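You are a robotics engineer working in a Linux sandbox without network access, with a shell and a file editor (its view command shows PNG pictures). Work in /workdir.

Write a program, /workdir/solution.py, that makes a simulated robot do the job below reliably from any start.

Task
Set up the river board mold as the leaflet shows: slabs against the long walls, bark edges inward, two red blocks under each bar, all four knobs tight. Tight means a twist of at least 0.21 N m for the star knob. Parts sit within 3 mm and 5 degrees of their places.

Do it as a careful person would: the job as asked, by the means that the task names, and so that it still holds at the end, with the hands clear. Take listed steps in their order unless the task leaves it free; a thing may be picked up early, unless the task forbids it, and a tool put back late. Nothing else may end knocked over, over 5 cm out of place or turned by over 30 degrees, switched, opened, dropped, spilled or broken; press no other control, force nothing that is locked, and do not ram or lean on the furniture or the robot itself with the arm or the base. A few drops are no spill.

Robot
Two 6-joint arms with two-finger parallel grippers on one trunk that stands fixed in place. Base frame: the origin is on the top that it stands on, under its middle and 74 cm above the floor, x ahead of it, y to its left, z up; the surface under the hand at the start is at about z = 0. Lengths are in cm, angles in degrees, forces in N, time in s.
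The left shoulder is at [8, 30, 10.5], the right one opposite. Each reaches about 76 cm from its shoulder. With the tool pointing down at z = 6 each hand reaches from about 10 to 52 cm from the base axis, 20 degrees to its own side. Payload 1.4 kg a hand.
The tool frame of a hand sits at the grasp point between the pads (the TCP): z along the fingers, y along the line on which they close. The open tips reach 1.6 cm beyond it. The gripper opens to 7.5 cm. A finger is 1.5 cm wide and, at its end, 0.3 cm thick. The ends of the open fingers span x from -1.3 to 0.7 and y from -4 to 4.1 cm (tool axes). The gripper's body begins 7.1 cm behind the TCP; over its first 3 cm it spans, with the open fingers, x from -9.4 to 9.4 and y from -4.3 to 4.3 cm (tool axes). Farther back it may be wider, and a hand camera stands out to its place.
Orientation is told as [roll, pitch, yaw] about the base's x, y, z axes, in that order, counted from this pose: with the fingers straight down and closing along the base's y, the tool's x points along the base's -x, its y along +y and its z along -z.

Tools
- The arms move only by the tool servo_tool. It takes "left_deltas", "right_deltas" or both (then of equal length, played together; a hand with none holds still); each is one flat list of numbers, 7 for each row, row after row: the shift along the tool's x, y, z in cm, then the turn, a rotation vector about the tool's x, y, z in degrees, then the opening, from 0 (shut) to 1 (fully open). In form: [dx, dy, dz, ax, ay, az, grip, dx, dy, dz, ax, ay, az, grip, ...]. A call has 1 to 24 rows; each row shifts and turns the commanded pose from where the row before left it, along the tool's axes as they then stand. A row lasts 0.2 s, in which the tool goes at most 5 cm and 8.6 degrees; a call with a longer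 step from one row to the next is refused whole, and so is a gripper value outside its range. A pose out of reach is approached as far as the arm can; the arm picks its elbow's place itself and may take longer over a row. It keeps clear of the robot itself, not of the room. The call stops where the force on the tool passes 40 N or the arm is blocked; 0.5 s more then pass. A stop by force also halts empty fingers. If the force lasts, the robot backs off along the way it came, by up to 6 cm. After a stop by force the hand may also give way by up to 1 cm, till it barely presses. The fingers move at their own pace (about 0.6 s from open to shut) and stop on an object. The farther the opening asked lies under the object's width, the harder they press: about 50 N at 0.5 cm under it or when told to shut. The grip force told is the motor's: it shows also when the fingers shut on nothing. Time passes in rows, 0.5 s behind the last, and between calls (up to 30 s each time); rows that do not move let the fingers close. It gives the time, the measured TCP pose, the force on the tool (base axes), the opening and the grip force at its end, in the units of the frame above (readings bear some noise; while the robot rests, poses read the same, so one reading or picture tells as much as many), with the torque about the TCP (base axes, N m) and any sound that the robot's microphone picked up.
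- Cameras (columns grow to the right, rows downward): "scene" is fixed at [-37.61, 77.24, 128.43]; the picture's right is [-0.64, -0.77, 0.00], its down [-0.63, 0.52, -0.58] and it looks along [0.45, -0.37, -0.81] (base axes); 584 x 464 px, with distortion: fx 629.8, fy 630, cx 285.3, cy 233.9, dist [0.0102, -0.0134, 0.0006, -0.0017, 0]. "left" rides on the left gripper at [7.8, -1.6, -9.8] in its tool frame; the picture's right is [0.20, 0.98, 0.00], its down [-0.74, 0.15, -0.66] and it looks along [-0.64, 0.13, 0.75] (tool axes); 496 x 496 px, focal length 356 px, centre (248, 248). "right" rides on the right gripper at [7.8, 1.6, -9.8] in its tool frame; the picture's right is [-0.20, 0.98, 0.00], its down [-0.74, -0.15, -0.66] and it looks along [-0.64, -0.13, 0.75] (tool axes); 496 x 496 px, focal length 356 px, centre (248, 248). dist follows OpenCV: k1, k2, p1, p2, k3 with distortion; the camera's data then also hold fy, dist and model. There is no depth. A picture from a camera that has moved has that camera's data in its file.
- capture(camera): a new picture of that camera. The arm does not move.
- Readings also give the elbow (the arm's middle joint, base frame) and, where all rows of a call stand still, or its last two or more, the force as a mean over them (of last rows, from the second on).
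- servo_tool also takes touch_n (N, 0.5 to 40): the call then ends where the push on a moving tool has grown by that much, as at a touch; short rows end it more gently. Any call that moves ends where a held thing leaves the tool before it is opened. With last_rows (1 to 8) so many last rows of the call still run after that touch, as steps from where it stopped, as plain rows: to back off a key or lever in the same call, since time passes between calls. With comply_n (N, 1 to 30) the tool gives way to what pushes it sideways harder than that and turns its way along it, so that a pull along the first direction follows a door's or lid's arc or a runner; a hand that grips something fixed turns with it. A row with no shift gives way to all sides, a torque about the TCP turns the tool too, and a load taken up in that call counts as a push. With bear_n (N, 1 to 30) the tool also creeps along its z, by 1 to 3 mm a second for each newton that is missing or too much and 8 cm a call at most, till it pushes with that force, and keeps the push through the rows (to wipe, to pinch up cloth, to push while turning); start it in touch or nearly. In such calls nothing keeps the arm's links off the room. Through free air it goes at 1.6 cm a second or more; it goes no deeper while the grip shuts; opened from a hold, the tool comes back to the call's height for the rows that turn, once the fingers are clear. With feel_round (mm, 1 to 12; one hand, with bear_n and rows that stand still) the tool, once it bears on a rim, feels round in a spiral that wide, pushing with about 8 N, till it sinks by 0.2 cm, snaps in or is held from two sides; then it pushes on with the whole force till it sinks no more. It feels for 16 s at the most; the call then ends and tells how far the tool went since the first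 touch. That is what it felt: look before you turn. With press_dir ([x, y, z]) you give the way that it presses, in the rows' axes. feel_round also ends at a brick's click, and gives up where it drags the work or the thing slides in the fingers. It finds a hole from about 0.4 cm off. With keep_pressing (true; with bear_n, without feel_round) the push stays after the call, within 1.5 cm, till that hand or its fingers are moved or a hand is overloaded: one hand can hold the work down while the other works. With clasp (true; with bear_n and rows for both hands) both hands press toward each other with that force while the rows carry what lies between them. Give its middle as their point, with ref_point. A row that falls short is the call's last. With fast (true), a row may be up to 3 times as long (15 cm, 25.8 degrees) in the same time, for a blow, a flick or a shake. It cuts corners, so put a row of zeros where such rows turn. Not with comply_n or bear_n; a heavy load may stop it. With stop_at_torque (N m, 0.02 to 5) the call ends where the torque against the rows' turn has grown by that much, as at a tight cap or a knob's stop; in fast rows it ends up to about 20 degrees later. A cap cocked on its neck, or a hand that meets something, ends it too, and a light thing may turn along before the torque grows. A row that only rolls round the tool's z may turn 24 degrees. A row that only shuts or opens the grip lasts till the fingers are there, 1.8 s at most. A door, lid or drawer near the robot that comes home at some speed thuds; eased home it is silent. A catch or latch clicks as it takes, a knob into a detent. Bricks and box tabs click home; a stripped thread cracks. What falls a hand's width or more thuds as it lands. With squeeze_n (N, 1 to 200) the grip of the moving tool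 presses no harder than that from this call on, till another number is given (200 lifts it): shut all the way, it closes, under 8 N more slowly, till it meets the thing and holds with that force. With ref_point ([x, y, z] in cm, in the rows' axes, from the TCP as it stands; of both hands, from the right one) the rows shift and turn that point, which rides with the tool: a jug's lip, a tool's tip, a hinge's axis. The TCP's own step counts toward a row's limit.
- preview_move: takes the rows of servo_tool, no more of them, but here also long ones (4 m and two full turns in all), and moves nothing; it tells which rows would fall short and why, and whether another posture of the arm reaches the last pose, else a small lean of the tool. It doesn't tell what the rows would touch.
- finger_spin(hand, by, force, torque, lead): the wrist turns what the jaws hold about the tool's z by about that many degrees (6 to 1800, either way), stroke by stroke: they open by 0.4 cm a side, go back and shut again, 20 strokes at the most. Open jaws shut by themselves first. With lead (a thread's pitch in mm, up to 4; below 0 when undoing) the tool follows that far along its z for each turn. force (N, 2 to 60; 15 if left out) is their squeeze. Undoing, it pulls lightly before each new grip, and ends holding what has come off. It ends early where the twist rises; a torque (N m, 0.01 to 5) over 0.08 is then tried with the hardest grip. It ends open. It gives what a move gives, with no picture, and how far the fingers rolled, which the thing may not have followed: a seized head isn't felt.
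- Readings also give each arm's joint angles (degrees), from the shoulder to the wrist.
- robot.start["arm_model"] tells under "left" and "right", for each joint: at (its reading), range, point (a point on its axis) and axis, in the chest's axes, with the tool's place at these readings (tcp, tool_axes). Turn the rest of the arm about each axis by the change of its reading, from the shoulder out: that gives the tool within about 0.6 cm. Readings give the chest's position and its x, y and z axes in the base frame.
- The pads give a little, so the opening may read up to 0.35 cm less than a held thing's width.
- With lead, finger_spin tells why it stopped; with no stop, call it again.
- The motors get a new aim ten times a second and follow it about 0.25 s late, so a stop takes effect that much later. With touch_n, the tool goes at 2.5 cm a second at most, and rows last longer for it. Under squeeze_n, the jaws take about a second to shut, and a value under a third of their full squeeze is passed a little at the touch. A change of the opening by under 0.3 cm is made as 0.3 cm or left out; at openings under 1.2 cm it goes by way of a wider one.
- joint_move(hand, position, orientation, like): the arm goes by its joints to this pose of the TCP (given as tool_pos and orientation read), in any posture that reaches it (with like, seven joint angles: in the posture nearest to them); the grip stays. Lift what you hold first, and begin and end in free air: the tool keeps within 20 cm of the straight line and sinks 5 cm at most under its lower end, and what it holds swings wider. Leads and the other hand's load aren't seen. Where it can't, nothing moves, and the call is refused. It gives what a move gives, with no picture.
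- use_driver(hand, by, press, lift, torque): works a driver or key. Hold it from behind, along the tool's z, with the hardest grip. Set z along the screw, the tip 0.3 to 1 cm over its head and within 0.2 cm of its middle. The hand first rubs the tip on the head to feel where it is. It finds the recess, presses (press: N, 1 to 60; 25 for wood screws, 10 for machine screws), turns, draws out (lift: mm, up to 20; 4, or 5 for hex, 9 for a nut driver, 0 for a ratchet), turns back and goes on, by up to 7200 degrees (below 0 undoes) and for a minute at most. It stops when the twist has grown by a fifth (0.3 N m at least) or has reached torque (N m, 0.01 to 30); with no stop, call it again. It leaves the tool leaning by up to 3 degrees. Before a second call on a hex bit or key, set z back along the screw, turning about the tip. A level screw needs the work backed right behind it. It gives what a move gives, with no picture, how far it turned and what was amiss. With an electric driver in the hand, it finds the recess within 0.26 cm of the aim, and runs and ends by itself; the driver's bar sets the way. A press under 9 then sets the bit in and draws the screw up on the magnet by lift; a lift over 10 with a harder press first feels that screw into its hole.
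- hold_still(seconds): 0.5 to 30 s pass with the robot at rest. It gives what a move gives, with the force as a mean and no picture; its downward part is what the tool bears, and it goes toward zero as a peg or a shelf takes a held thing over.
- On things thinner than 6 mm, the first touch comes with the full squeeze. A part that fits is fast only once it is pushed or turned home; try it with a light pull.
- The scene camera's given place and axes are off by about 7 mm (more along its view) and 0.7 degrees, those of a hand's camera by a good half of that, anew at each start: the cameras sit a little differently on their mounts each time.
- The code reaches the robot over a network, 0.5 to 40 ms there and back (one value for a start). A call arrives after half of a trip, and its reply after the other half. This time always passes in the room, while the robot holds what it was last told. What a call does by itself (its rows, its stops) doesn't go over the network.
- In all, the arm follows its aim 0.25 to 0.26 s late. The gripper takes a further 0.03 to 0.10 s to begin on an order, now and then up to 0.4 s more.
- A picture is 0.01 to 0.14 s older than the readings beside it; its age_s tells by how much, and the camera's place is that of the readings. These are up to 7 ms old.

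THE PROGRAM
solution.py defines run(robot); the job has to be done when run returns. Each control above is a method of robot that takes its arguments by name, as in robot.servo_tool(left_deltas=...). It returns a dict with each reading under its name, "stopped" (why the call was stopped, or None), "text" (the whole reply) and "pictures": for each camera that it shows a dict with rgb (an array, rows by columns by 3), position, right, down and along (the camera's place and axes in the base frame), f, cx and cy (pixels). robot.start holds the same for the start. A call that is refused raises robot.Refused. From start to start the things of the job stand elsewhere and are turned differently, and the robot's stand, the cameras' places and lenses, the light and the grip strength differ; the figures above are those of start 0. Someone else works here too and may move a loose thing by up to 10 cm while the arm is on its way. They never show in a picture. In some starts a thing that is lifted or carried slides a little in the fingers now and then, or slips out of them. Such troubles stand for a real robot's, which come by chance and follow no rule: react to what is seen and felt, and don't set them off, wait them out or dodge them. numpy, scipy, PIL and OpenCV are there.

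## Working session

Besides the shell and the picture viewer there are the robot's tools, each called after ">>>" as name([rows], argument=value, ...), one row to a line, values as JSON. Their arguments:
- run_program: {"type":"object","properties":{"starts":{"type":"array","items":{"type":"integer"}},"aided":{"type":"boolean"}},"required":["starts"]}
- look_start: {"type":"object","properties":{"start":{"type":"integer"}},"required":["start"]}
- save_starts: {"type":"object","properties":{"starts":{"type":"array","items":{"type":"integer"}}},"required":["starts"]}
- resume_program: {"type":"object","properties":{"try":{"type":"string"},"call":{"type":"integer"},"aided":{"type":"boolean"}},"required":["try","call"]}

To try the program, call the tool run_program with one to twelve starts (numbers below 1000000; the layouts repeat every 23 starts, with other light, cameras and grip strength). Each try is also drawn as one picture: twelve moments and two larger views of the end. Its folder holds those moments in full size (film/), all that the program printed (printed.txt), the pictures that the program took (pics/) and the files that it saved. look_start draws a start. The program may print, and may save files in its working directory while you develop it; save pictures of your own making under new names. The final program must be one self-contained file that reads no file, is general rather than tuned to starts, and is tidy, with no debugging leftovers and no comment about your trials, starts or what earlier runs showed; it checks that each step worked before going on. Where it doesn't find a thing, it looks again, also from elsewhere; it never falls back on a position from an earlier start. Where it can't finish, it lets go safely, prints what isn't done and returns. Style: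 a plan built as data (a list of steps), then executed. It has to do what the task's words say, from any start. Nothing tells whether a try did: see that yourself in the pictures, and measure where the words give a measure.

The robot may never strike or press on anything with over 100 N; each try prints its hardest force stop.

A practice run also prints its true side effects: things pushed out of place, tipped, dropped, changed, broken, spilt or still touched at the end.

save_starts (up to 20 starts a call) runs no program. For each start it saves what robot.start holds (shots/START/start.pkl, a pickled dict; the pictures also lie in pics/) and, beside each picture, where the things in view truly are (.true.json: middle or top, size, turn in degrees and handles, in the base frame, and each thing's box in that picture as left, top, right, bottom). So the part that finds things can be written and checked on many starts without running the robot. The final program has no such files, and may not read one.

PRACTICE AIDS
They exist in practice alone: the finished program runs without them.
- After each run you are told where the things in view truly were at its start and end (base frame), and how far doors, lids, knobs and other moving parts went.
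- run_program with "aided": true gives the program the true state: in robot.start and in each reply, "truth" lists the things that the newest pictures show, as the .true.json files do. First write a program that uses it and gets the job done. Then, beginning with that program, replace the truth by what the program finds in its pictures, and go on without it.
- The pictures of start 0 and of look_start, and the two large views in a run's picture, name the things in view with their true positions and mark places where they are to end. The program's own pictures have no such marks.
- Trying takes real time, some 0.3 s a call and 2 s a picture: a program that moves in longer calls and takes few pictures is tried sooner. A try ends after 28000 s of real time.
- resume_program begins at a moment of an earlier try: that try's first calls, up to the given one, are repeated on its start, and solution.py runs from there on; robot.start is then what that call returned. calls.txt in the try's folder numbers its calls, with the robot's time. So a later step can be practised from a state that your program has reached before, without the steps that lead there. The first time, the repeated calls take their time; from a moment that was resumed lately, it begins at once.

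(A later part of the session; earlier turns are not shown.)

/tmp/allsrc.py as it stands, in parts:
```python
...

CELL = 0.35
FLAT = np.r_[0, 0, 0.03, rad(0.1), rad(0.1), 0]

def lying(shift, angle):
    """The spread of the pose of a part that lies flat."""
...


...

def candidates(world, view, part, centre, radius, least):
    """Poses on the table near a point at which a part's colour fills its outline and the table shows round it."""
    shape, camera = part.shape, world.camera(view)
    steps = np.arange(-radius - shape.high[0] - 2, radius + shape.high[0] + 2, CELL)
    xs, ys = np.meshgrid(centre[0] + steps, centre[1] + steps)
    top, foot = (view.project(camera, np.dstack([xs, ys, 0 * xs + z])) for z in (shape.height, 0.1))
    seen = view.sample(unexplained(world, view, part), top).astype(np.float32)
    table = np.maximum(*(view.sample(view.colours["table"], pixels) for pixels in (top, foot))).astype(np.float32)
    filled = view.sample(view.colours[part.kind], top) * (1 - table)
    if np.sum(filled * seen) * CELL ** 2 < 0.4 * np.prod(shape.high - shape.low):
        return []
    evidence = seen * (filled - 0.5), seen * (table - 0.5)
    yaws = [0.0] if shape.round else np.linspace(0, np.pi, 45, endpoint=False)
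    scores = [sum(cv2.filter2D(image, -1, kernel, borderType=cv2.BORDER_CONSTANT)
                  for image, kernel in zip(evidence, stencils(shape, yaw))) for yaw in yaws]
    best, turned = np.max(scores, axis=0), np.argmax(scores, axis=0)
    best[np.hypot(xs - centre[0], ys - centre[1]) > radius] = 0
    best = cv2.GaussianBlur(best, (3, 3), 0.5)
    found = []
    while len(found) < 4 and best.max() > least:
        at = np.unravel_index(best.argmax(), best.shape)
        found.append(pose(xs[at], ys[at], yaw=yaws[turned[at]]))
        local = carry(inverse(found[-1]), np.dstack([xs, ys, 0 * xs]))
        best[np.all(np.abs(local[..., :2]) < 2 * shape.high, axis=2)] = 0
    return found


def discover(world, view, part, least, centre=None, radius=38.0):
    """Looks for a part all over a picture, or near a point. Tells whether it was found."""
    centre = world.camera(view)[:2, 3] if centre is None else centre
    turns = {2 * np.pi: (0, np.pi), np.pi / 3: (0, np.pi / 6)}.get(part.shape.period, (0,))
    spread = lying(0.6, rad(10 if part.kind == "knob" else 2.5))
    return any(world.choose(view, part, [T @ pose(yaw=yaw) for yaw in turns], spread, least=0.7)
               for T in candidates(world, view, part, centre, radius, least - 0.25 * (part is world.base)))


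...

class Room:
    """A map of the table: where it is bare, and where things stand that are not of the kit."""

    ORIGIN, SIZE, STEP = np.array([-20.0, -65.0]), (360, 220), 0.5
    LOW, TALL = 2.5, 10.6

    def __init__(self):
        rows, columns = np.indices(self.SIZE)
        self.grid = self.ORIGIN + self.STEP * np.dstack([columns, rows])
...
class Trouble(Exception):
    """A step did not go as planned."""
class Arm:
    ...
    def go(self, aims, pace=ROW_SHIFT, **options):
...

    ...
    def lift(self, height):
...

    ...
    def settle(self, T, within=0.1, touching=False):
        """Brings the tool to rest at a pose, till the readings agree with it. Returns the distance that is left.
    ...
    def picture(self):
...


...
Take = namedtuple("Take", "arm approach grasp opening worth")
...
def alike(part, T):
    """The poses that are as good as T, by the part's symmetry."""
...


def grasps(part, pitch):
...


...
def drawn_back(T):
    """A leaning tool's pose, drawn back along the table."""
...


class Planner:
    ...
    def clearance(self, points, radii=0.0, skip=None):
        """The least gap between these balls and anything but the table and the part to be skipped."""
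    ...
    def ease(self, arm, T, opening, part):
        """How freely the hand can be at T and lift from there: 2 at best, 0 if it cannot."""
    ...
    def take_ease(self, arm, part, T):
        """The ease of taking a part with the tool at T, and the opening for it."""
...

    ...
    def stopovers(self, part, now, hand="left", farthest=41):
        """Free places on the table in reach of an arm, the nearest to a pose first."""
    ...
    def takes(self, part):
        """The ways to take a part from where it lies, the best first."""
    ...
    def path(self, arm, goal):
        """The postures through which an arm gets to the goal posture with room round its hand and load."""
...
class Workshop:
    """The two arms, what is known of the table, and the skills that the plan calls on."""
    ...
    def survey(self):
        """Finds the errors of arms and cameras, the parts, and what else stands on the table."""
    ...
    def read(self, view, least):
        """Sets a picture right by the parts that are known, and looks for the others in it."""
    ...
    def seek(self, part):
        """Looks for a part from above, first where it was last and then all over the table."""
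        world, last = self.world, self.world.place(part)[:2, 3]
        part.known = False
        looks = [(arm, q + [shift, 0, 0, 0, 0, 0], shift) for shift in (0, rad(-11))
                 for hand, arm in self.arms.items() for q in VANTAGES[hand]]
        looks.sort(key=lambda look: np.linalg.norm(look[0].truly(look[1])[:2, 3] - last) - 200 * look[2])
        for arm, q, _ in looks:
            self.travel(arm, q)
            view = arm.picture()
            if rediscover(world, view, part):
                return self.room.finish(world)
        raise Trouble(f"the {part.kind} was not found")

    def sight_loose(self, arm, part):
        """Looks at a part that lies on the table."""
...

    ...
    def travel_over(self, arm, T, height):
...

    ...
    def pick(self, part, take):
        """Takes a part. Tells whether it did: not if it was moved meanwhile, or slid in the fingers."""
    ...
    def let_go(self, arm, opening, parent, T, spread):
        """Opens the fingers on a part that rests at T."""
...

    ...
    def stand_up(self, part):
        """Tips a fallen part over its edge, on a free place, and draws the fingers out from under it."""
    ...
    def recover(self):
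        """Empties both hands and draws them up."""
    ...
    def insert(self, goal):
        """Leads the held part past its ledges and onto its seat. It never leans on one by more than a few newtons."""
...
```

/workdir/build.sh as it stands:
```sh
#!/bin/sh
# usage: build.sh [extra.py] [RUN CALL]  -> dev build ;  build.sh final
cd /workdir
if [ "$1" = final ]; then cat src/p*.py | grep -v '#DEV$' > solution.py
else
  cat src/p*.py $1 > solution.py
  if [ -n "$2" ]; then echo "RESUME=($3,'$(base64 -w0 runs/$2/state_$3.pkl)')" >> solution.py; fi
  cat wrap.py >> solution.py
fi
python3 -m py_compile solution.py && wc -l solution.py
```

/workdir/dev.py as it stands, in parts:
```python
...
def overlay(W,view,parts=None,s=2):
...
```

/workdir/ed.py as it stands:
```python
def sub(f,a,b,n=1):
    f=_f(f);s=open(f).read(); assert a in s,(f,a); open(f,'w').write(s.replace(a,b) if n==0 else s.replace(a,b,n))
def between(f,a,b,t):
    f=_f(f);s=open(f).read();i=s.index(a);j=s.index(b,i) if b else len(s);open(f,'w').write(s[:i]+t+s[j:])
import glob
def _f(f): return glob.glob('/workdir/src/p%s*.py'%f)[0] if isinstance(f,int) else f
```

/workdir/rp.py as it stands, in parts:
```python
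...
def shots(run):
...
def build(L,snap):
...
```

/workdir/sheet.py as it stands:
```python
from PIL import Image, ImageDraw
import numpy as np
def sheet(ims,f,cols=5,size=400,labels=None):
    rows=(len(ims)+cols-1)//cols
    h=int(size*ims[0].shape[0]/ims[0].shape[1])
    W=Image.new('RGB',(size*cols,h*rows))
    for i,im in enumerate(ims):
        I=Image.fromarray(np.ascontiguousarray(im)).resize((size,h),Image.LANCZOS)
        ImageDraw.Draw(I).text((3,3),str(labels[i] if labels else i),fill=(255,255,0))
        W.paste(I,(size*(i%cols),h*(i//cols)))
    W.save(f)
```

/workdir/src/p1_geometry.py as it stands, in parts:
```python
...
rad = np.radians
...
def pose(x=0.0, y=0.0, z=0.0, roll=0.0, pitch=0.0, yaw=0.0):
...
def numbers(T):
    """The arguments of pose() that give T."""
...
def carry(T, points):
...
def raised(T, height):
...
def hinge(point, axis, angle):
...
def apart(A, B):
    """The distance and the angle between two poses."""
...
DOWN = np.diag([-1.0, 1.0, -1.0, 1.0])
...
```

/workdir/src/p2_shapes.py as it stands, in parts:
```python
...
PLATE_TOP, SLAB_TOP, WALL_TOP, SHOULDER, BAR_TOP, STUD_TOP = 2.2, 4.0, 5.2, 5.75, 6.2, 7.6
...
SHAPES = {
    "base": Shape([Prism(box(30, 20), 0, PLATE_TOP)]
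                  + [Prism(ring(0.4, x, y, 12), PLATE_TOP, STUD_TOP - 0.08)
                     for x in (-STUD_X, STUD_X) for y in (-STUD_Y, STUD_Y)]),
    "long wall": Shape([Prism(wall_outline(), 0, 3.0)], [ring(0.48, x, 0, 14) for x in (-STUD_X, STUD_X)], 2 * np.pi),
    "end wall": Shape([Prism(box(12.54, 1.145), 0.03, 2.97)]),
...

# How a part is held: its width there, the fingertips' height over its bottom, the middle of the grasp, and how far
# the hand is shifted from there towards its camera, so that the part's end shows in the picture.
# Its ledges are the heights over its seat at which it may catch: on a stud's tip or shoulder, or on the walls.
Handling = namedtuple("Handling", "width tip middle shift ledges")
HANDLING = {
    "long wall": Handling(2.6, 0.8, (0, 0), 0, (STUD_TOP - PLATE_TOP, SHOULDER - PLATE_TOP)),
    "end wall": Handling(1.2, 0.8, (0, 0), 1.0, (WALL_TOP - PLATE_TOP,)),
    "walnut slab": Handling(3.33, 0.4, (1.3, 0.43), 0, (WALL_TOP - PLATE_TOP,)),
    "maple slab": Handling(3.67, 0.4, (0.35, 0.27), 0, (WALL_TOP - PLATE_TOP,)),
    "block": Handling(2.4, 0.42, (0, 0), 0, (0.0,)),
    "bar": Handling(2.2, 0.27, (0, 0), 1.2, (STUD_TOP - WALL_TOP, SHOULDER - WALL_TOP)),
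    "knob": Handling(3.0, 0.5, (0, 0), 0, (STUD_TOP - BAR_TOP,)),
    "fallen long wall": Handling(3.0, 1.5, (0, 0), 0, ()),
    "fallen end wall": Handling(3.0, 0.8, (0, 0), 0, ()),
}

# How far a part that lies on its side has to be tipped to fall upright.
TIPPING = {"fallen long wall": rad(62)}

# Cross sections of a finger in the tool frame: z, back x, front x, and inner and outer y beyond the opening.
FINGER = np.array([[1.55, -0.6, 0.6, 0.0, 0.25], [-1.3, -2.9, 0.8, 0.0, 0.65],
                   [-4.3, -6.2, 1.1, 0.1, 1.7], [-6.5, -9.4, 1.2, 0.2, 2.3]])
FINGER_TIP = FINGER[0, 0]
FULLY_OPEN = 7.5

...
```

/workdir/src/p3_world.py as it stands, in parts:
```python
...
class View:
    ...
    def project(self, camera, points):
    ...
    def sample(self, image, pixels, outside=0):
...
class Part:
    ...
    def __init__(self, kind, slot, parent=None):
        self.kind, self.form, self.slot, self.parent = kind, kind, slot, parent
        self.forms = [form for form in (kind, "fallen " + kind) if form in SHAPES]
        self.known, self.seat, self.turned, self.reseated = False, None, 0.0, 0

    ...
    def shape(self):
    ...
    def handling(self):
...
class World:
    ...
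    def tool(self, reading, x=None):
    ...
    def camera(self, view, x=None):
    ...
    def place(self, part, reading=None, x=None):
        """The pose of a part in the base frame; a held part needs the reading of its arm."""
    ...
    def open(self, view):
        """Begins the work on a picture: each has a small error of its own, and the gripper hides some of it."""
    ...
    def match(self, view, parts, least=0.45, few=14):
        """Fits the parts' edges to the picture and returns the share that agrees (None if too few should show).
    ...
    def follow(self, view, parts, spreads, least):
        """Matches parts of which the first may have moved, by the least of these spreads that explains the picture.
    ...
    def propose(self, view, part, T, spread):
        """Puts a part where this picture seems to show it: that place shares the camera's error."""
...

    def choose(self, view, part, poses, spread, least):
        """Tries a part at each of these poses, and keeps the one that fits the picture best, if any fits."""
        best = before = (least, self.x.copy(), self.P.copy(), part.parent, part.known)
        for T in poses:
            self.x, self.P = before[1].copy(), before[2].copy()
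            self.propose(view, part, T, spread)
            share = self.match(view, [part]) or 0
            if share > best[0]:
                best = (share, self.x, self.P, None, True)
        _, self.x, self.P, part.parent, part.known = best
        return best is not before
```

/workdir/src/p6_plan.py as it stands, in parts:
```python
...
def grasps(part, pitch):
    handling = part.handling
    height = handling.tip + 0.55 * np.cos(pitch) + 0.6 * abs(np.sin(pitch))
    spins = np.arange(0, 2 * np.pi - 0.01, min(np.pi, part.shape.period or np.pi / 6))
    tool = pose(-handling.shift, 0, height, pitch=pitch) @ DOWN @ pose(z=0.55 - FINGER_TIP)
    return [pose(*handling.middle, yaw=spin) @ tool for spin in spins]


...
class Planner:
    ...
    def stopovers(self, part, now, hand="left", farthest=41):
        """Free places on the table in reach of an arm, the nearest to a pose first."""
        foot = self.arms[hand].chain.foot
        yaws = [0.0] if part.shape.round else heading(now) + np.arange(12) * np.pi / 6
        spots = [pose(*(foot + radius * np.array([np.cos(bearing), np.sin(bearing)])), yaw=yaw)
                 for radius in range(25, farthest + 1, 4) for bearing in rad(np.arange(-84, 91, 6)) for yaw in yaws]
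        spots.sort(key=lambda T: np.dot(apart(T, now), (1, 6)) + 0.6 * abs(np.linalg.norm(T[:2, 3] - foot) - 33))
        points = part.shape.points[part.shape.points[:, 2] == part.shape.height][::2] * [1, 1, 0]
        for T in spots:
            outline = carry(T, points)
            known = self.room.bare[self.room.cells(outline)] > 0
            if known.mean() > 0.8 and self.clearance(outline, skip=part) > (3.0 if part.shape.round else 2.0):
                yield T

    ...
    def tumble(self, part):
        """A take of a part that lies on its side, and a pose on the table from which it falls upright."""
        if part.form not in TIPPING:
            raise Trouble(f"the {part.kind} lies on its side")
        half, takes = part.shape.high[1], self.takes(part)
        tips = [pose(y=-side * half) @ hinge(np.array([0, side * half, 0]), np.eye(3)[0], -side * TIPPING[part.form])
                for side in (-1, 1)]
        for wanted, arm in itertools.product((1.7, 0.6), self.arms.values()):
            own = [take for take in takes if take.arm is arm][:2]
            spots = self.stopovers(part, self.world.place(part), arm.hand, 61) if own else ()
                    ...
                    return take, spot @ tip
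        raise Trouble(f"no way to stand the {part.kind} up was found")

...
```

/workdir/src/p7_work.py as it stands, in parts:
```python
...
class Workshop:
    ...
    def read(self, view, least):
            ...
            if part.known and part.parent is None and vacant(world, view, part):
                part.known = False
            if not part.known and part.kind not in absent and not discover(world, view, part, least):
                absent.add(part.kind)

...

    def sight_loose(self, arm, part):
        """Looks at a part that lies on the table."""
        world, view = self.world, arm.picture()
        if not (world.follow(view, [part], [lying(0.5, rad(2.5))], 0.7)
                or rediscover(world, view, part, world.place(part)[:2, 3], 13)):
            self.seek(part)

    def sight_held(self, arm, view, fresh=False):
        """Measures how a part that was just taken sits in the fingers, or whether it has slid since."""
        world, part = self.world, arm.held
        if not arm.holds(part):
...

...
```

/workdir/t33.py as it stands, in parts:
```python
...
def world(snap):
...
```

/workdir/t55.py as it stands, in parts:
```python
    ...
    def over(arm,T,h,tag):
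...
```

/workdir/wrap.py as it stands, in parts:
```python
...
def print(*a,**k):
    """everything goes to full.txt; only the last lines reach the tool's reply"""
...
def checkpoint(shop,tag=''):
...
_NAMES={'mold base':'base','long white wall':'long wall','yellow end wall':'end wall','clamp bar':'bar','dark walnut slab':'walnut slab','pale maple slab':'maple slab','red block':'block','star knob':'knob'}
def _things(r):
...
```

```bash
cd /workdir && cat > t74.py <<'E'
from rp import *
def trial(W,v,part,centre,radius):
    out={}
    for form in part.forms:
        part.form=form;part.known=False;best=(0,None,None)
        cs=candidates(W,v,part,centre,radius,0.3)
        sc=[l for l in(0.3,0.4,0.5,0.62,0.7,0.8) if candidates(W,v,part,centre,radius,l)]
        turns={2*np.pi:(0,np.pi),np.pi/3:(0,np.pi/6)}.get(part.shape.period,(0,))
        sh=[]
        for t in cs[:1]:
            for yaw in turns:
                x,P=W.x.copy(),W.P.copy();W.propose(v,part,t@pose(yaw=yaw),lying(.6,rad(10 if form=='knob' else 15)));s=W.match(v,[part]) or 0;sh.append(round(s,2))
                if s>best[0]: best=(s,numbers(W.place(part))[[0,1,5]],crop(W,v,part))
                W.x,W.P=x,P
        out[form]=(max(sc,default=0),sh,best[1],best[2])
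    return out
def crop(W,v,part):
    im=overlay(W,v,[part],s=4);c=(v.project(W.camera(v),W.place(part)[:3,3]+[0,0,1])*4).astype(int)
    im=np.pad(im,((200,200),(200,200),(0,0)));return im[c[1]+200-130:c[1]+200+130,c[0]+200-130:c[0]+200+130]
if __name__=='__main__':
  ims=[];lab=[]
  for run,kind,ks in(('036_start0','knob',range(28,74)),('036_start3','knob',range(36,77)),('036_start1','block',range(81,84))):
    L,S=shots(run);n=0
    for k in ks:
        T=L[S[k][0]][2].get('truth');T=T['things'] if isinstance(T,dict) else T
        c=[t for t in T if kind in t['name'] and t.get('tilt',0)>60]
        if not c: continue
        W,v=build(L,S[k]);ctr=np.array(c[0]['centre'][:2])
        if v.sample(v.clear,v.project(W.camera(v),np.array([[[*ctr,1.]]])))[0,0]==0: continue
        part=min((p for p in W.parts if p.kind==kind),key=lambda p:np.linalg.norm(W.place(p,v.reading)[:2,3]-ctr))
        o=trial(W,v,part,ctr,3);print(run,k,ctr,{f:r[:3] for f,r in o.items()});n+=1
        if n<5 and o['fallen '+kind][3] is not None: ims.append(o['fallen '+kind][3]);lab.append(k)
  sheet(ims,'view/a.png',cols=5,size=260,labels=lab)
E
timeout 500 python3 t74.py | sed 's/array//g; s/np.float64//g' | cut -c1-190
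```

```text
036_start0 28 [18.6 73.8] {'knob': (0, [], None), 'fallen knob': (0.62, [(0.79), (0.82)], ([18.83, 73.61, -3.  ]))}
036_start0 29 [18.6 73.8] {'knob': (0, [], None), 'fallen knob': (0, [], None)}
036_start0 30 [18.6 73.8] {'knob': (0, [], None), 'fallen knob': (0, [], None)}
036_start0 31 [18.6 73.8] {'knob': (0, [], None), 'fallen knob': (0, [], None)}
036_start0 32 [18.6 73.8] {'knob': (0, [], None), 'fallen knob': (0, [], None)}
036_start0 33 [18.6 73.8] {'knob': (0, [], None), 'fallen knob': (0, [], None)}
036_start0 38 [18.6 73.8] {'knob': (0, [], None), 'fallen knob': (0.62, [(0.81), (0.83)], ([18.56, 73.69, -2.99]))}
036_start0 39 [18.6 73.8] {'knob': (0, [], None), 'fallen knob': (0.62, [(0.79), (0.87)], ([18.64, 73.69, -2.98]))}
036_start0 40 [18.6 73.8] {'knob': (0, [], None), 'fallen knob': (0, [], None)}
036_start0 41 [18.6 73.8] {'knob': (0, [], None), 'fallen knob': (0, [], None)}
036_start0 44 [18.6 73.8] {'knob': (0, [], None), 'fallen knob': (0, [], None)}
036_start0 50 [18.6 73.8] {'knob': (0, [], None), 'fallen knob': (0, [], None)}
036_start3 42 [28.9  5.9] {'knob': (0.5, [(0.49), (0.46)], ([29.26,  5.22, -0.18])), 'fallen knob': (0.5, [(0.98), (0.94)], ([28.4 ,  6.24,  2.83]))}
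036_start3 43 [28.9  5.9] {'knob': (0.7, [(0.54), (0.34)], ([28.47,  6.6 ,  0.03])), 'fallen knob': (0.8, [(0.87), (0.82)], ([28.54,  6.36,  2.84]))}
036_start3 44 [28.9  5.9] {'knob': (0, [], None), 'fallen knob': (0, [], None)}
036_start3 45 [28.9  5.9] {'knob': (0, [], None), 'fallen knob': (0.5, [(0.87), (0.8)], ([28.27,  6.3 ,  2.82]))}
036_start3 46 [28.9  5.9] {'knob': (0, [], None), 'fallen knob': (0.4, [(0.41), (0.64)], ([28.27,  6.17, -2.7 ]))}
036_start3 47 [28.9  5.9] {'knob': (0, [], None), 'fallen knob': (0.4, [(0.8), (0.97)], ([28.53,  6.18,  2.82]))}
036_start3 48 [28.9  5.9] {'knob': (0, [], None), 'fallen knob': (0, [], None)}
036_start3 53 [28.9  5.9] {'knob': (0.62, [(0.67), (0.61)], ([28.39,  6.5 , -0.09])), 'fallen knob': (0.7, [(0.92), (0.63)], ([28.49,  6.36,  2.83]))}
036_start3 57 [28.9  5.9] {'knob': (0.62, [(0.31), (0.55)], ([28.58,  6.4 ,  0.68])), 'fallen knob': (0.7, [(0.99), (0.89)], ([28.39,  6.24,  2.84]))}
036_start3 65 [28.9  5.9] {'knob': (0, [], None), 'fallen knob': (0, [], None)}
036_start3 66 [28.9  5.9] {'knob': (0, [], None), 'fallen knob': (0.5, [(0.79), (0.9)], ([28.47,  6.24,  2.84]))}
036_start3 67 [28.9  5.9] {'knob': (0, [], None), 'fallen knob': (0.62, [(0.86), (0.9)], ([28.53,  6.35,  2.83]))}
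036_start3 68 [28.9  5.9] {'knob': (0, [], None), 'fallen knob': (0.5, [(0.94), (0.88)], ([28.48,  6.16,  2.82]))}
036_start3 70 [28.9  5.9] {'knob': (0, [], None), 'fallen knob': (0.5, [(0.99), (0.81)], ([28.27,  6.31,  2.81]))}
036_start3 76 [28.9  5.9] {'knob': (0.8, [(0.66), (0.72)], ([28.42,  6.5 ,  0.77])), 'fallen knob': (0.8, [(0.87), (0.9)], ([28.5 ,  6.34, -0.37]))}
036_start1 81 [21.5 -2.6] {'block': (0.8, [(0.57)], ([22.13, -2.4 ,  0.02])), 'fallen block': (0.8, [(0.93)], ([21.87, -2.66,  2.35]))}
036_start1 82 [21.5 -2.6] {'block': (0.8, [(0.7)], ([22.14, -2.82, -0.01])), 'fallen block': (0.8, [(0.84)], ([22.07, -2.88,  2.32]))}
```

View /workdir/view/a.png

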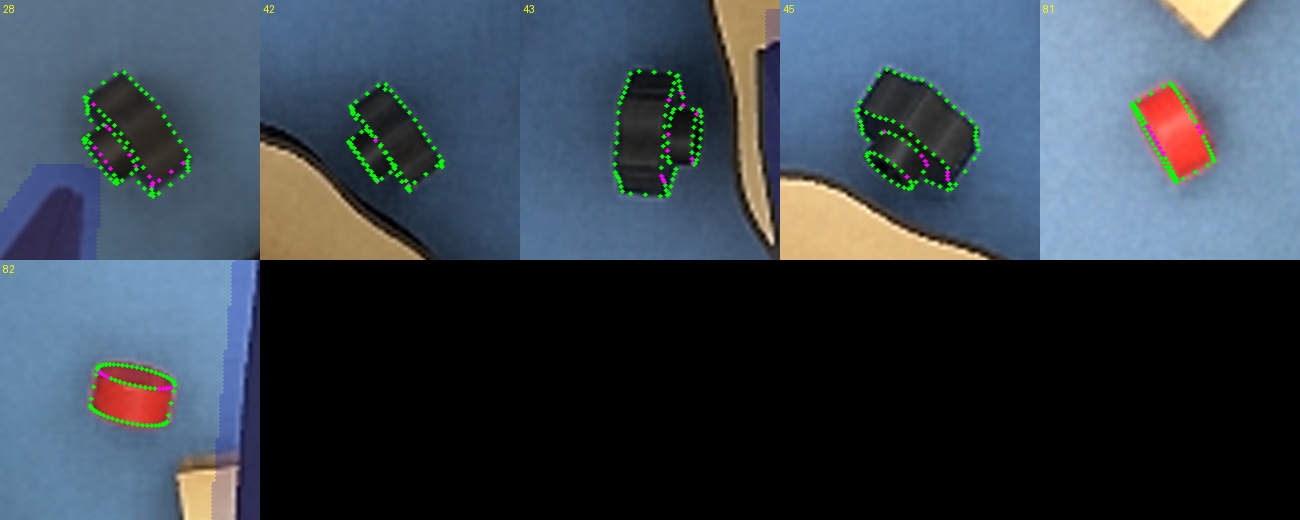

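```bash
cd /workdir && python3 - <<'E'
import glob,re,numpy as np,collections
D=collections.defaultdict(list)
for f in glob.glob('runs/03[45]_*/full.txt'):
    for m in re.finditer(r'follow (.*) ([\d.]+) 0.5\n',open(f).read()): D[m[1]].append(float(m[2]))
for k,v in D.items(): print(k,len(v),np.sort(v)[:14],np.median(v))
E
python3 - <<'E'
import sys;sys.path.insert(0,'/workdir')
from ed import *
between(3,'    def choose(',None,'''    def choose(self, view, part, guesses, least):
        """Tries a part in each of these forms and poses, and keeps the one that fits the picture best, if any fits."""
        best = before = (least, self.x.copy(), self.P.copy(), part.parent, part.known, part.form)
        for part.form, T, spread in guesses:
            self.x, self.P = before[1].copy(), before[2].copy()
            self.propose(view, part, T, spread)
            share = self.match(view, [part]) or 0
            print('    choose',part.form,round(share,2)) if len(guesses)>2 or part.form!=part.kind else 0  #DEV
            if share > best[0]:
                best = (share, self.x, self.P, None, True, part.form)
        _, self.x, self.P, part.parent, part.known, part.form = best
        return best is not before


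''')
sub(4,'''def candidates(world, view, part, centre, radius, least):
    """Poses on the table near a point at which a part's colour fills its outline and the table shows round it."""
    shape, camera = part.shape, world.camera(view)
''','''def candidates(world, view, part, shape, centre, radius, least):
    """Poses on the table near a point at which a part's colour fills a shape's outline and the table shows round it."""
    camera = world.camera(view)
''')
between(4,'def discover(','class Room','''def guesses(form, T):
    """The ways in which a form may lie where its outline shows, each with the spread of its pose."""
    shape = SHAPES[form]
    turns = {2 * np.pi: (0, np.pi), np.pi / 3: (0, np.pi / 6)}.get(shape.period, (0,))
    return [(form, T @ pose(yaw=yaw), lying(0.6, rad(10 if shape.high[0] < 2 else 2.5))) for yaw in turns]


def discover(world, view, part, least):
    """Looks for a part all over a picture. Tells whether it was found."""
    least -= 0.25 * (part is world.base)
    return any(world.choose(view, part, guesses(part.form, T), least=0.7)
               for T in candidates(world, view, part, part.shape, world.camera(view)[:2, 3], VIEW_RADIUS, least))


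def rediscover(world, view, part, centre, radius):
    """Looks near a point for a part that may have been moved or have fallen over. Tells whether it was found."""
    least = 0.37 if part is world.base else 0.58
    found = [guess for form in part.forms for T in candidates(world, view, part, SHAPES[form], centre, radius, least)
             for guess in guesses(form, T)]
    return world.choose(view, part, found, least=0.7)


''')
sub(4,"CELL = 0.35\n","CELL, VIEW_RADIUS = 0.35, 38.0\n")
sub(7,"if rediscover(world, view, part):","if rediscover(world, view, part, world.camera(view)[:2, 3], VIEW_RADIUS):")
E
cat > t75.py <<'E'
"""false positives of the fallen forms: rediscover on upright parts, far and near"""
from rp import *
import collections,builtins
C=collections.Counter();_p=print
def quiet(*a,**k): pass
import dev;dev.print=quiet
for run in sys.argv[1:]:
    L,S=shots(run);Wf,_=build(L,S[23])
    for k in range(0,len(S)):
        W,v=build(L,S[k])
        if k<22:
            if k%3: continue
            W.x=Wf.x.copy();W.P=Wf.P.copy()
            for p,q in zip(W.parts,Wf.parts): p.parent,p.known,p.form=q.parent if not isinstance(q.parent,Part) else W.base,q.known,q.form
            W.open(v)
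        for p in W.parts:
            if p.kind not in('knob','block','end wall') or not p.known or p.parent is not None: continue
            T=W.place(p);near=np.linalg.norm(W.tool(v.reading)[:3,3]-T[:3,3])<6.5
            if k>=22 and not near or v.sample(v.clear,v.project(W.camera(v),carry(T,p.shape.points))[None]).mean()<(.4 if near else .9): continue
            x,P=W.x.copy(),W.P.copy();p.known=False
            ok=rediscover(W,v,p,T[:2,3],13 if near else 38)
            r='none' if not ok else 'elsewhere' if apart(W.place(p),T)[0]>2 else 'ok' if p.form==p.kind else 'FALLEN'
            C[p.kind,'near' if near else 'far',r]+=1
            if r=='elsewhere' or near and r!='ok': _p(run,k,p.kind,r,p.form,numbers(W.place(p))[:2])
            W.x,W.P,p.known,p.form=x,P,True,p.kind
_p(sorted(C.items()))
E
(timeout 560 python3 t75.py 035_start69 035_start70 035_start71 035_start72 035_start100 > /tmp/a.txt 2>&1 &); timeout 560 python3 t75.py 034_start64 035_start75 035_start76 035_start78 035_start79; sleep 20; cat /tmp/a.txt
```

```text
long wall 71 [0.74 0.82 0.87 0.88 0.89 0.89 0.89 0.9  0.9  0.9  0.9  0.9  0.9  0.91] 0.93
end wall 56 [0.86 0.88 0.9  0.91 0.91 0.93 0.94 0.94 0.95 0.95 0.95 0.95 0.96 0.96] 0.97
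walnut slab 27 [0.98 0.98 0.98 0.98 0.98 0.98 0.99 0.99 0.99 0.99 0.99 0.99 0.99 0.99] 0.99
maple slab 38 [0.48 0.51 0.81 0.92 0.92 0.93 0.93 0.93 0.93 0.94 0.94 0.94 0.95 0.97] 0.98
block 150 [0.   0.   0.04 0.06 0.74 0.76 0.8  0.83 0.84 0.84 0.86 0.87 0.88 0.9 ] 0.98
bar 52 [0.92 0.92 0.93 0.94 0.94 0.94 0.94 0.95 0.95 0.95 0.96 0.96 0.96 0.96] 1.0
knob 155 [0.   0.   0.62 0.73 0.73 0.73 0.74 0.75 0.75 0.76 0.76 0.76 0.76 0.76] 0.79
035_start75 138 knob none knob [26.48 81.15]
035_start78 139 knob none knob [54.18 -7.63]
[(('block', 'far', 'none'), 4), (('block', 'far', 'ok'), 35), (('block', 'near', 'ok'), 28), (('end wall', 'far', 'ok'), 7), (('knob', 'far', 'none'), 1), (('knob', 'far', 'ok'), 21), (('knob', 'near', 'none'), 2), (('knob', 'near', 'ok'), 28)]
035_start70 120 knob none knob [40.74 80.26]
[(('block', 'far', 'ok'), 32), (('block', 'near', 'ok'), 25), (('end wall', 'far', 'none'), 2), (('end wall', 'far', 'ok'), 6), (('knob', 'far', 'none'), 2), (('knob', 'far', 'ok'), 21), (('knob', 'near', 'none'), 1), (('knob', 'near', 'ok'), 27)]
```

```bash
cd /workdir && python3 - <<'E'
from ed import *
between(2,'# How a part is held','# Cross sections','''# How a part is held: its width there, the fingertips' height over its bottom, the middle of the grasp, and how far
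# the hand is shifted from there towards its camera, so that the part's end shows in the picture.
# Its ledges are the heights over its seat at which it may catch: on a stud's tip or shoulder, or on the walls.
Handling = namedtuple("Handling", "width tip middle shift ledges", defaults=((0, 0), 0, (0.0,)))
HANDLING = {
    "long wall": Handling(2.6, 0.8, ledges=(STUD_TOP - PLATE_TOP, SHOULDER - PLATE_TOP)),
    "end wall": Handling(1.2, 0.8, shift=1.0, ledges=(WALL_TOP - PLATE_TOP,)),
    "walnut slab": Handling(3.33, 0.4, (1.3, 0.43), ledges=(WALL_TOP - PLATE_TOP,)),
    "maple slab": Handling(3.67, 0.4, (0.35, 0.27), ledges=(WALL_TOP - PLATE_TOP,)),
    "block": Handling(2.4, 0.42),
    "bar": Handling(2.2, 0.27, shift=1.2, ledges=(STUD_TOP - WALL_TOP, SHOULDER - WALL_TOP)),
    "knob": Handling(3.0, 0.5, ledges=(STUD_TOP - BAR_TOP,)),
    "fallen long wall": Handling(3.0, 1.5),
    "fallen end wall": Handling(3.05, 0.42),
    "fallen block": Handling(1.2, 1.0),
    "fallen knob": Handling(1.9, 1.3, (0, 0.32)),
}

# How far a part that lies on its side has to be tipped to fall upright. The hand cannot lean as far as the end wall
# needs, so it takes that one leaning the other way.
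TIPPING = {"fallen long wall": rad(62), "fallen end wall": rad(76), "fallen block": rad(42), "fallen knob": rad(35)}
LEANS, MOST_LEAN = {"fallen end wall": rad(12)}, rad(70)

''')
sub(6,"tool = pose(-handling.shift, 0, height, pitch=pitch) @ DOWN","tool = pose(-handling.shift, 0, height, LEANS.get(part.form, 0), pitch) @ DOWN")
sub(6,"points = part.shape.points[part.shape.points[:, 2] == part.shape.height][::2] * [1, 1, 0]","points = part.shape.points[::3] * [1, 1, 0]")
between(6,'        if part.form not in TIPPING:','        raise Trouble(f"no way to stand','''        edge, takes = np.array([0, part.shape.high[1], 0]), self.takes(part)
        tips = alike(part, pose(*-edge) @ hinge(edge, np.eye(3)[0], -TIPPING[part.form]))
        for wanted, arm in itertools.product((1.7, 0.6), self.arms.values()):
            own = [take for take in takes if take.arm is arm][:2]
            pairs = [(take, tip) for take in own for tip in tips if -(tip @ take.grasp)[2, 2] > np.cos(MOST_LEAN)]
            for spot in self.stopovers(part, self.world.place(part), arm.hand, 61) if pairs else ():
                for take, tip in pairs:
                    T = spot @ tip @ take.grasp
                    if all(self.ease(arm, at, part.handling.width + 0.5, part) > wanted for at in (T, drawn_back(T))):
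                        return take, spot @ tip
''')
sub(3,"self.known, self.seat, self.turned, self.reseated = False, None, 0.0, 0","self.known, self.strayed, self.seat, self.turned, self.reseated = False, False, None, 0.0, 0")
sub(7,"""        part.known = False
        looks =""","""        part.known, part.strayed = False, True
        looks =""")
between(7,'    def sight_loose','    def sight_held','''    def sight_loose(self, arm, part):
        """Looks at a part that lies on the table. One that had to be sought may lie otherwise than it seemed from afar."""
        world, view = self.world, arm.picture()
        shown = world.follow(view, [part], [lying(0.5, rad(2.5))], 0.7)
        if part.strayed or not shown:
            shown = rediscover(world, view, part, world.place(part)[:2, 3], 13) or shown
        if not shown:
            self.seek(part)

''')
E
cat > x11.py <<'E'
# topple parts on purpose, then stand them up
def tilt_of(robot,kind,xy):
    c=[t for l in robot.log[::-1][:40] for t in _things(l[2]) if _NAMES.get(t['name'])==kind and np.linalg.norm(np.subtract(t['centre'][:2],xy))<5]
    return c[0].get('tilt',0) if c else '?'
def topple(shop,part):
    W,P,arm=shop.world,shop.planner,shop.left
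    for _ in range(3):
        now=W.place(part)
        if part.kind=='end wall':
            take=next(t for t in P.takes(part) if t.arm is arm);tips=alike(part,pose(z=.6*np.sin(rad(40)),roll=rad(40)));opts=[(take,tips)]
        else:
            opts=[]
            for p in rad([-38,38]):
                for g in grasps(part,p):
                    e,o=P.take_ease(arm,part,now@g)
                    if e>.5:
                        ax=(g[:3,1]);ts=[hinge(np.zeros(3),ax,s*rad(77)) for s in(-1,1)];ts=[t for t in ts if -(t@g)[2,2]>.7]
                        opts.append((Take(arm,g,g,o,e),[raised(t,-carry(t,part.shape.points)[:,2].min()) for t in ts]))
            opts=sorted(opts,key=lambda o:-o[0].worth)[:2]
        for take,tips in opts:
            for spot in P.stopovers(part,now):
                if P.clearance(spot[None,:3,3],skip=part)<6: continue
                for yaw in np.arange(12)*np.pi/6 if part.shape.round else (0,):
                    for tip in tips:
                        goal=spot@pose(yaw=yaw)@tip
                        if P.ease(arm,goal@take.grasp,part.handling.width+2,part)>1.2:
                            if not shop.pick(part,take): return
                            T=goal@take.grasp;shop.travel_over(arm,T,2);arm.settle(raised(T,.8),within=.3);arm.settle(raised(T,0),within=.3,touching=True)
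                            shop.let_go(arm,arm.reading.opening+(.8 if part.kind=='end wall' else 2),None,spot,FLAT)
                            if part.kind=='end wall': arm.go([drawn_back(arm.aim)],pace=.25)
                            arm.lift(5);return True
        return
def run(robot):
    np.set_printoptions(precision=1,suppress=True,linewidth=200)
    shop=Workshop(robot);shop.survey();W=shop.world
    for kind in KINDS:
        try:
            for part in sorted((p for p in W.parts if p.kind==kind and p.form==kind and p.known),key=shop.remoteness)[:3]:
                if topple(shop,part): break
            else: print(kind,'no topple');continue
            shop.seek(part);s='%s %s/%s'%(kind[:3],part.form[:4],tilt_of(robot,kind,W.place(part)[:2,3]))
            checkpoint(shop,kind)
            for _ in range(4):
                if part.form==kind: break
                shop.stand_up(part)
                if not part.known: shop.seek(part)
                s+=' > %s/%s'%(part.form[:4],tilt_of(robot,kind,W.place(part)[:2,3]))
            print(s)
        except (Trouble,StopIteration) as t: print('T',kind,t);shop.recover()
KINDS=('block','knob','end wall')
E
./build.sh x11.py
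```

```text
1938 solution.py
```

>>> run_program(starts=[1,3], aided=true)

```text
start 1: the program ran to its end; ended at 510 s after 302 calls; force stops 0; side effects: none; picture: runs/037_start1/film.png
truly, at the start (base frame, cm): mold base middle [31.7, 29.6, 3.8], turned -86.0 degrees; long white wall middle [31.4, 50.7, 1.5], turned -1.0 degrees; yellow end wall middle [32.6, 72.9, 1.5], turned -81.0 degrees; clamp bar middle [35.3, 61.8, 0.5], turned -86.0 degrees; long white wall middle [37.7, 56.3, 1.5], turned 5.0 degrees; yellow end wall middle [39.5, 66.8, 1.5], turned -82.0 degrees; clamp bar middle [37.7, -3.7, 0.5], turned -88.0 degrees; dark walnut slab middle [31.9, 9.4, 0.9], turned -180.0 degrees; pale maple slab middle [35.0, 2.6, 0.9], turned 180.0 degrees; red block middle [20.9, -6.3, 0.6], turned 102.0 degrees; red block middle [28.5, -14.6, 0.6], turned -113.0 degrees; red block middle [49.5, 3.7, 0.6], turned 85.0 degrees; red block middle [43.2, -15.1, 0.6], turned -48.0 degrees; star knob middle [23.0, 72.8, 1.0], turned -83.0 degrees; star knob middle [40.4, 80.3, 1.0], turned 66.0 degrees; star knob middle [11.8, -17.8, 1.0], turned -79.0 degrees
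truly, at the end (base frame, cm): mold base middle [31.7, 29.6, 3.8], turned -86.0 degrees; long white wall middle [31.4, 50.7, 1.5], turned -1.0 degrees; yellow end wall middle [32.6, 72.9, 1.5], turned -81.0 degrees; clamp bar middle [35.3, 61.8, 0.5], turned -86.0 degrees; long white wall middle [37.7, 56.3, 1.5], turned 5.0 degrees; yellow end wall middle [10.0, 63.2, 0.6], turned -170.0 degrees; clamp bar middle [37.7, -3.7, 0.5], turned -88.0 degrees; dark walnut slab middle [31.9, 9.4, 0.9], turned -180.0 degrees; pale maple slab middle [35.0, 2.6, 0.9], turned 180.0 degrees; red block middle [16.9, -3.2, 0.6], turned 167.0 degrees; red block middle [28.5, -14.6, 0.6], turned -113.0 degrees; red block middle [49.5, 3.7, 0.6], turned 85.0 degrees; red block middle [43.2, -15.1, 0.6], turned -48.0 degrees; star knob middle [19.8, 69.2, 1.2], turned 110.0 degrees; star knob middle [40.4, 80.3, 1.0], turned 66.0 degrees; star knob middle [11.8, -17.8, 1.0], turned -79.0 degrees
survey 17 [-0.5 -0.2  0.1 -0.  -1.2 -0.4] | blo fall/94 > bloc/180 | kno fall/90 > knob/45 | end fall/90 > fall/90 > fall/90 > fall/90 > fall/90 | calls 303 pics 61 real 552 robot 515

start 3: the program ran to its end; ended at 648 s after 321 calls; force stops 0; side effects: none; picture: runs/037_start3/film.png
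truly, at the start (base frame, cm): mold base middle [29.0, 34.6, 3.8], turned -175.0 degrees; long white wall middle [33.6, 50.4, 1.5], turned 2.0 degrees; yellow end wall middle [16.6, 65.8, 1.5], turned 84.0 degrees; long white wall middle [30.3, 56.4, 1.5], turned 1.0 degrees; yellow end wall middle [36.9, 69.3, 1.5], turned -99.0 degrees; clamp bar middle [38.4, -2.7, 0.5], turned -88.0 degrees; dark walnut slab middle [42.7, 11.3, 0.9], turned -1.0 degrees; pale maple slab middle [38.5, 3.1, 0.9], turned -177.0 degrees; red block middle [18.5, -6.9, 0.6], turned 156.0 degrees; red block middle [15.0, 0.2, 0.6], turned 121.0 degrees; red block middle [38.2, -13.4, 0.6], turned -56.0 degrees; red block middle [44.7, -15.0, 0.6], turned -164.0 degrees; star knob middle [8.2, 74.3, 1.0], turned 150.0 degrees; star knob middle [21.2, 74.4, 1.0], turned 62.0 degrees; star knob middle [6.4, -8.8, 1.0], turned 159.0 degrees; star knob middle [29.8, -15.0, 1.0], turned -156.0 degrees
truly, at the end (base frame, cm): mold base middle [29.0, 34.6, 3.8], turned -175.0 degrees; long white wall middle [33.6, 50.4, 1.5], turned 2.0 degrees; yellow end wall middle [11.9, 62.9, 0.6], turned 176.0 degrees; clamp bar middle [39.3, 63.1, 0.5], turned -96.0 degrees; long white wall middle [30.3, 56.4, 1.5], turned 1.0 degrees; yellow end wall middle [36.9, 69.3, 1.5], turned -99.0 degrees; clamp bar middle [38.4, -2.7, 0.5], turned -88.0 degrees; dark walnut slab middle [42.7, 11.3, 0.9], turned -1.0 degrees; pale maple slab middle [38.5, 3.1, 0.9], turned -177.0 degrees; red block middle [18.5, -6.9, 0.6], turned 156.0 degrees; red block middle [16.1, 2.9, 1.2], turned -23.0 degrees; red block middle [38.2, -13.4, 0.6], turned -56.0 degrees; red block middle [44.7, -15.0, 0.6], turned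 -164.0 degrees; star knob middle [8.2, 74.3, 1.0], turned 150.0 degrees; star knob middle [21.2, 74.4, 1.0], turned 62.0 degrees; star knob middle [11.8, -7.0, 1.4], turned -92.0 degrees
survey 17 [-0.7  0.1  0.2  1.6 -1.4 -0.9] | blo fall/94 > fall/94 > fall/94 > fall/94 > fall/94 | kno fall/90 > fall/90 > fall/90 > fall/90 > fall/90 | end fall/90 > fall/90 > fall/90 > fall/90 > fall/90 | calls 322 pics 64 real 644 robot 606
```

```bash
cd /workdir && for r in 037_start1 037_start3; do echo $r; grep -E "pick|held|tipped|MISSED|SLID|checkpoint|^[a-z]" runs/$r/full.txt | cut -c1-150; done
```

```text
037_start1
survey 17 [-0.5 -0.2  0.1 -0.  -1.2 -0.4]
 pick block left [21.4 -6.3  0. ] moved 0.28 0.3
   held [-0.8 -0.  -1.8 -0.2 38.4  0.1] 2.14
 == checkpoint 75 block t=138
 pick fallen block left [15.1 -6.4  1.7] moved 0.36 8.6
   held [   0.1    0.    -2.6   -1.7    0.1 -179.4] 1.1
 tipped [-0.1  0.1 -0.   0.   0.  -0. ] [ 56.4   2.7 142.4  -4.6  69.   65.3] [-0.7 -0.6  1.1]
blo fall/94 > bloc/180
 pick knob left [23.5 72.7  0.1] moved 0.06 1.0
   held [-0.6  0.1 -2.  -0.2 36.9  0.1] 2.98
 == checkpoint 119 knob t=228
 pick fallen knob left [16.7 69.7 -1.6] moved 0.25 0.7
   held [  -0.3    0.4   -2.8    1.    -9.7 -180. ] 1.85
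 tipped [-0.1 -0.1  0.1 -0.   0.   0. ] [-59.   52.7  56.9  80.5 127.7  31.2] [-4.3 -5.6 -0.3]
kno fall/90 > knob/45
 pick end wall left [40.  66.6  0.1] moved 0.05 0.1
   held [ 0.6 -0.  -2.5  0.5 12.6  0.2] 1.1
 == checkpoint 191 end wall t=352
 pick fallen end wall left [ 9.6 64.5  0.1] moved 0.22 0.7
   held [  0.1  -0.2  -2.  -12.    0.   -0.1] 2.98
 tipped [-0.  -0.3 -0.1 -0.  -0.   0. ] [-111.1   42.2   93.7   70.8   30.6  -29.6] [ 0.  -0.6  4.6]
 pick fallen end wall left [10.2 63.   1.7] moved 0.27 0.4
   held [ -0.1  -0.   -1.9 -12.6   0.5   0.2] 2.99
 tipped [-0.  -0.3 -0.1 -0.  -0.   0. ] [-110.9   41.2   94.8   68.5   30.6  -27.4] [-2.6  1.8  4.8]
 pick fallen end wall left [10.3 63.   1.7] moved 0.27 0.4
   held [ -0.1  -0.1  -1.9 -12.4   0.4  -0. ] 2.99
 tipped [-0.1 -0.2 -0.1 -0.  -0.   0. ] [-111.    41.3   94.9   68.7   30.6  -27.1] [-0.5 -1.9  4.4]
 pick fallen end wall left [10.6 63.   1.7] moved 0.27 0.3
   held [ -0.1  -0.1  -1.9 -12.2   0.1  -0. ] 2.99
 tipped [-0.  -0.3 -0.  -0.  -0.   0. ] [-111.4   40.3   96.4   66.7   30.1  -25.4] [0.  0.  2.1]
end fall/90 > fall/90 > fall/90 > fall/90 > fall/90
calls 303 pics 61 real 552 robot 515
037_start3
survey 17 [-0.7  0.1  0.2  1.6 -1.4 -0.9]
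 pick block left [14.4  0.1  0. ] moved 0.17 0.1
   held [ -0.8  -0.1  -1.7  33.4 -18.4 114.1] 2.17
 == checkpoint 77 block t=145
 pick fallen block left [15.5  3.   2.6] moved 0.02 0.5
 pick fallen block left [15.6  3.   2.6] moved 0.04 0.5
 pick fallen block left [15.6  3.3 -0.5] moved 0.28 177.1
 pick fallen block left [15.7  3.3 -0.5] moved 0.11 0.6
   held [ 0.   0.  -2.5  0.  -0.   0. ] 1.12
 tipped [-0.1 -0.  -0.1 -0.  -0.  -0. ] [ 46.2   6.1 133.7  24.7  50.2  21.1] [-0.1  1.6  1.9]
blo fall/94 > fall/94 > fall/94 > fall/94 > fall/94
 pick knob left [ 6.  -8.7  0.2] moved 0.13 0.6
   held [  0.7   0.   -1.9   0.1 -37.8   0.7] 2.85
 == checkpoint 156 knob t=327
 pick fallen knob left [11.5 -7.   1.5] moved 0.03 0.2
 pick fallen knob left [11.5 -7.   1.6] moved 0.01 0.2
 pick fallen knob left [11.5 -7.   1.6] moved 0.02 0.3
 pick fallen knob left [11.5 -7.   1.6] moved 0.02 0.0
kno fall/90 > fall/90 > fall/90 > fall/90 > fall/90
 pick end wall left [15.5 65.8  3.1] moved 0.19 0.1
   held [ 0.9 -0.1 -2.2 -0.5  0.9  0.2] 1.16
 == checkpoint 218 end wall t=494
 pick fallen end wall left [14.9 66.   1.5] moved 0.02 0.2
   held [ -0.2  -0.1  -2.1 -12.4  12.3  -2.5] 2.97
 tipped [ 0.1 -0.2 -0.1 -0.  -0.   0. ] [-111.    38.4   97.8   62.8   29.9  -27.1] [-0.2 -1.   4.3]
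 pick fallen end wall left [10.1 62.8  1.5] moved 0.19 0.4
   held [ -0.3  -0.1  -2.1 -12.5  12.   -1.9] 2.95
 tipped [ 0.  -0.2 -0.1 -0.  -0.   0. ] [-110.9   38.5   97.5   63.    30.   -27.4] [-2.3  0.2  4.3]
 pick fallen end wall left [10.1 62.8  1.5] moved 0.22 0.4
   held [ -0.2  -0.1  -2.  -12.1  11.5  -2.2] 2.98
 tipped [ 0.1 -0.2 -0.  -0.  -0.   0. ] [-110.6   39.7   95.9   65.4   30.2  -28.9] [-1.7  0.6  3.6]
 pick fallen end wall left [10.1 62.9  1.5] moved 0.21 0.5
   held [ -0.5  -0.1  -2.2 -12.3  12.6  -2.1] 2.93
 tipped [ 0.  -0.1 -0.1 -0.  -0.   0. ] [-111.1   38.9   97.    63.4   29.9  -27.3] [-2.   2.2  2.7]
end fall/90 > fall/90 > fall/90 > fall/90 > fall/90
calls 322 pics 64 real 644 robot 606
```

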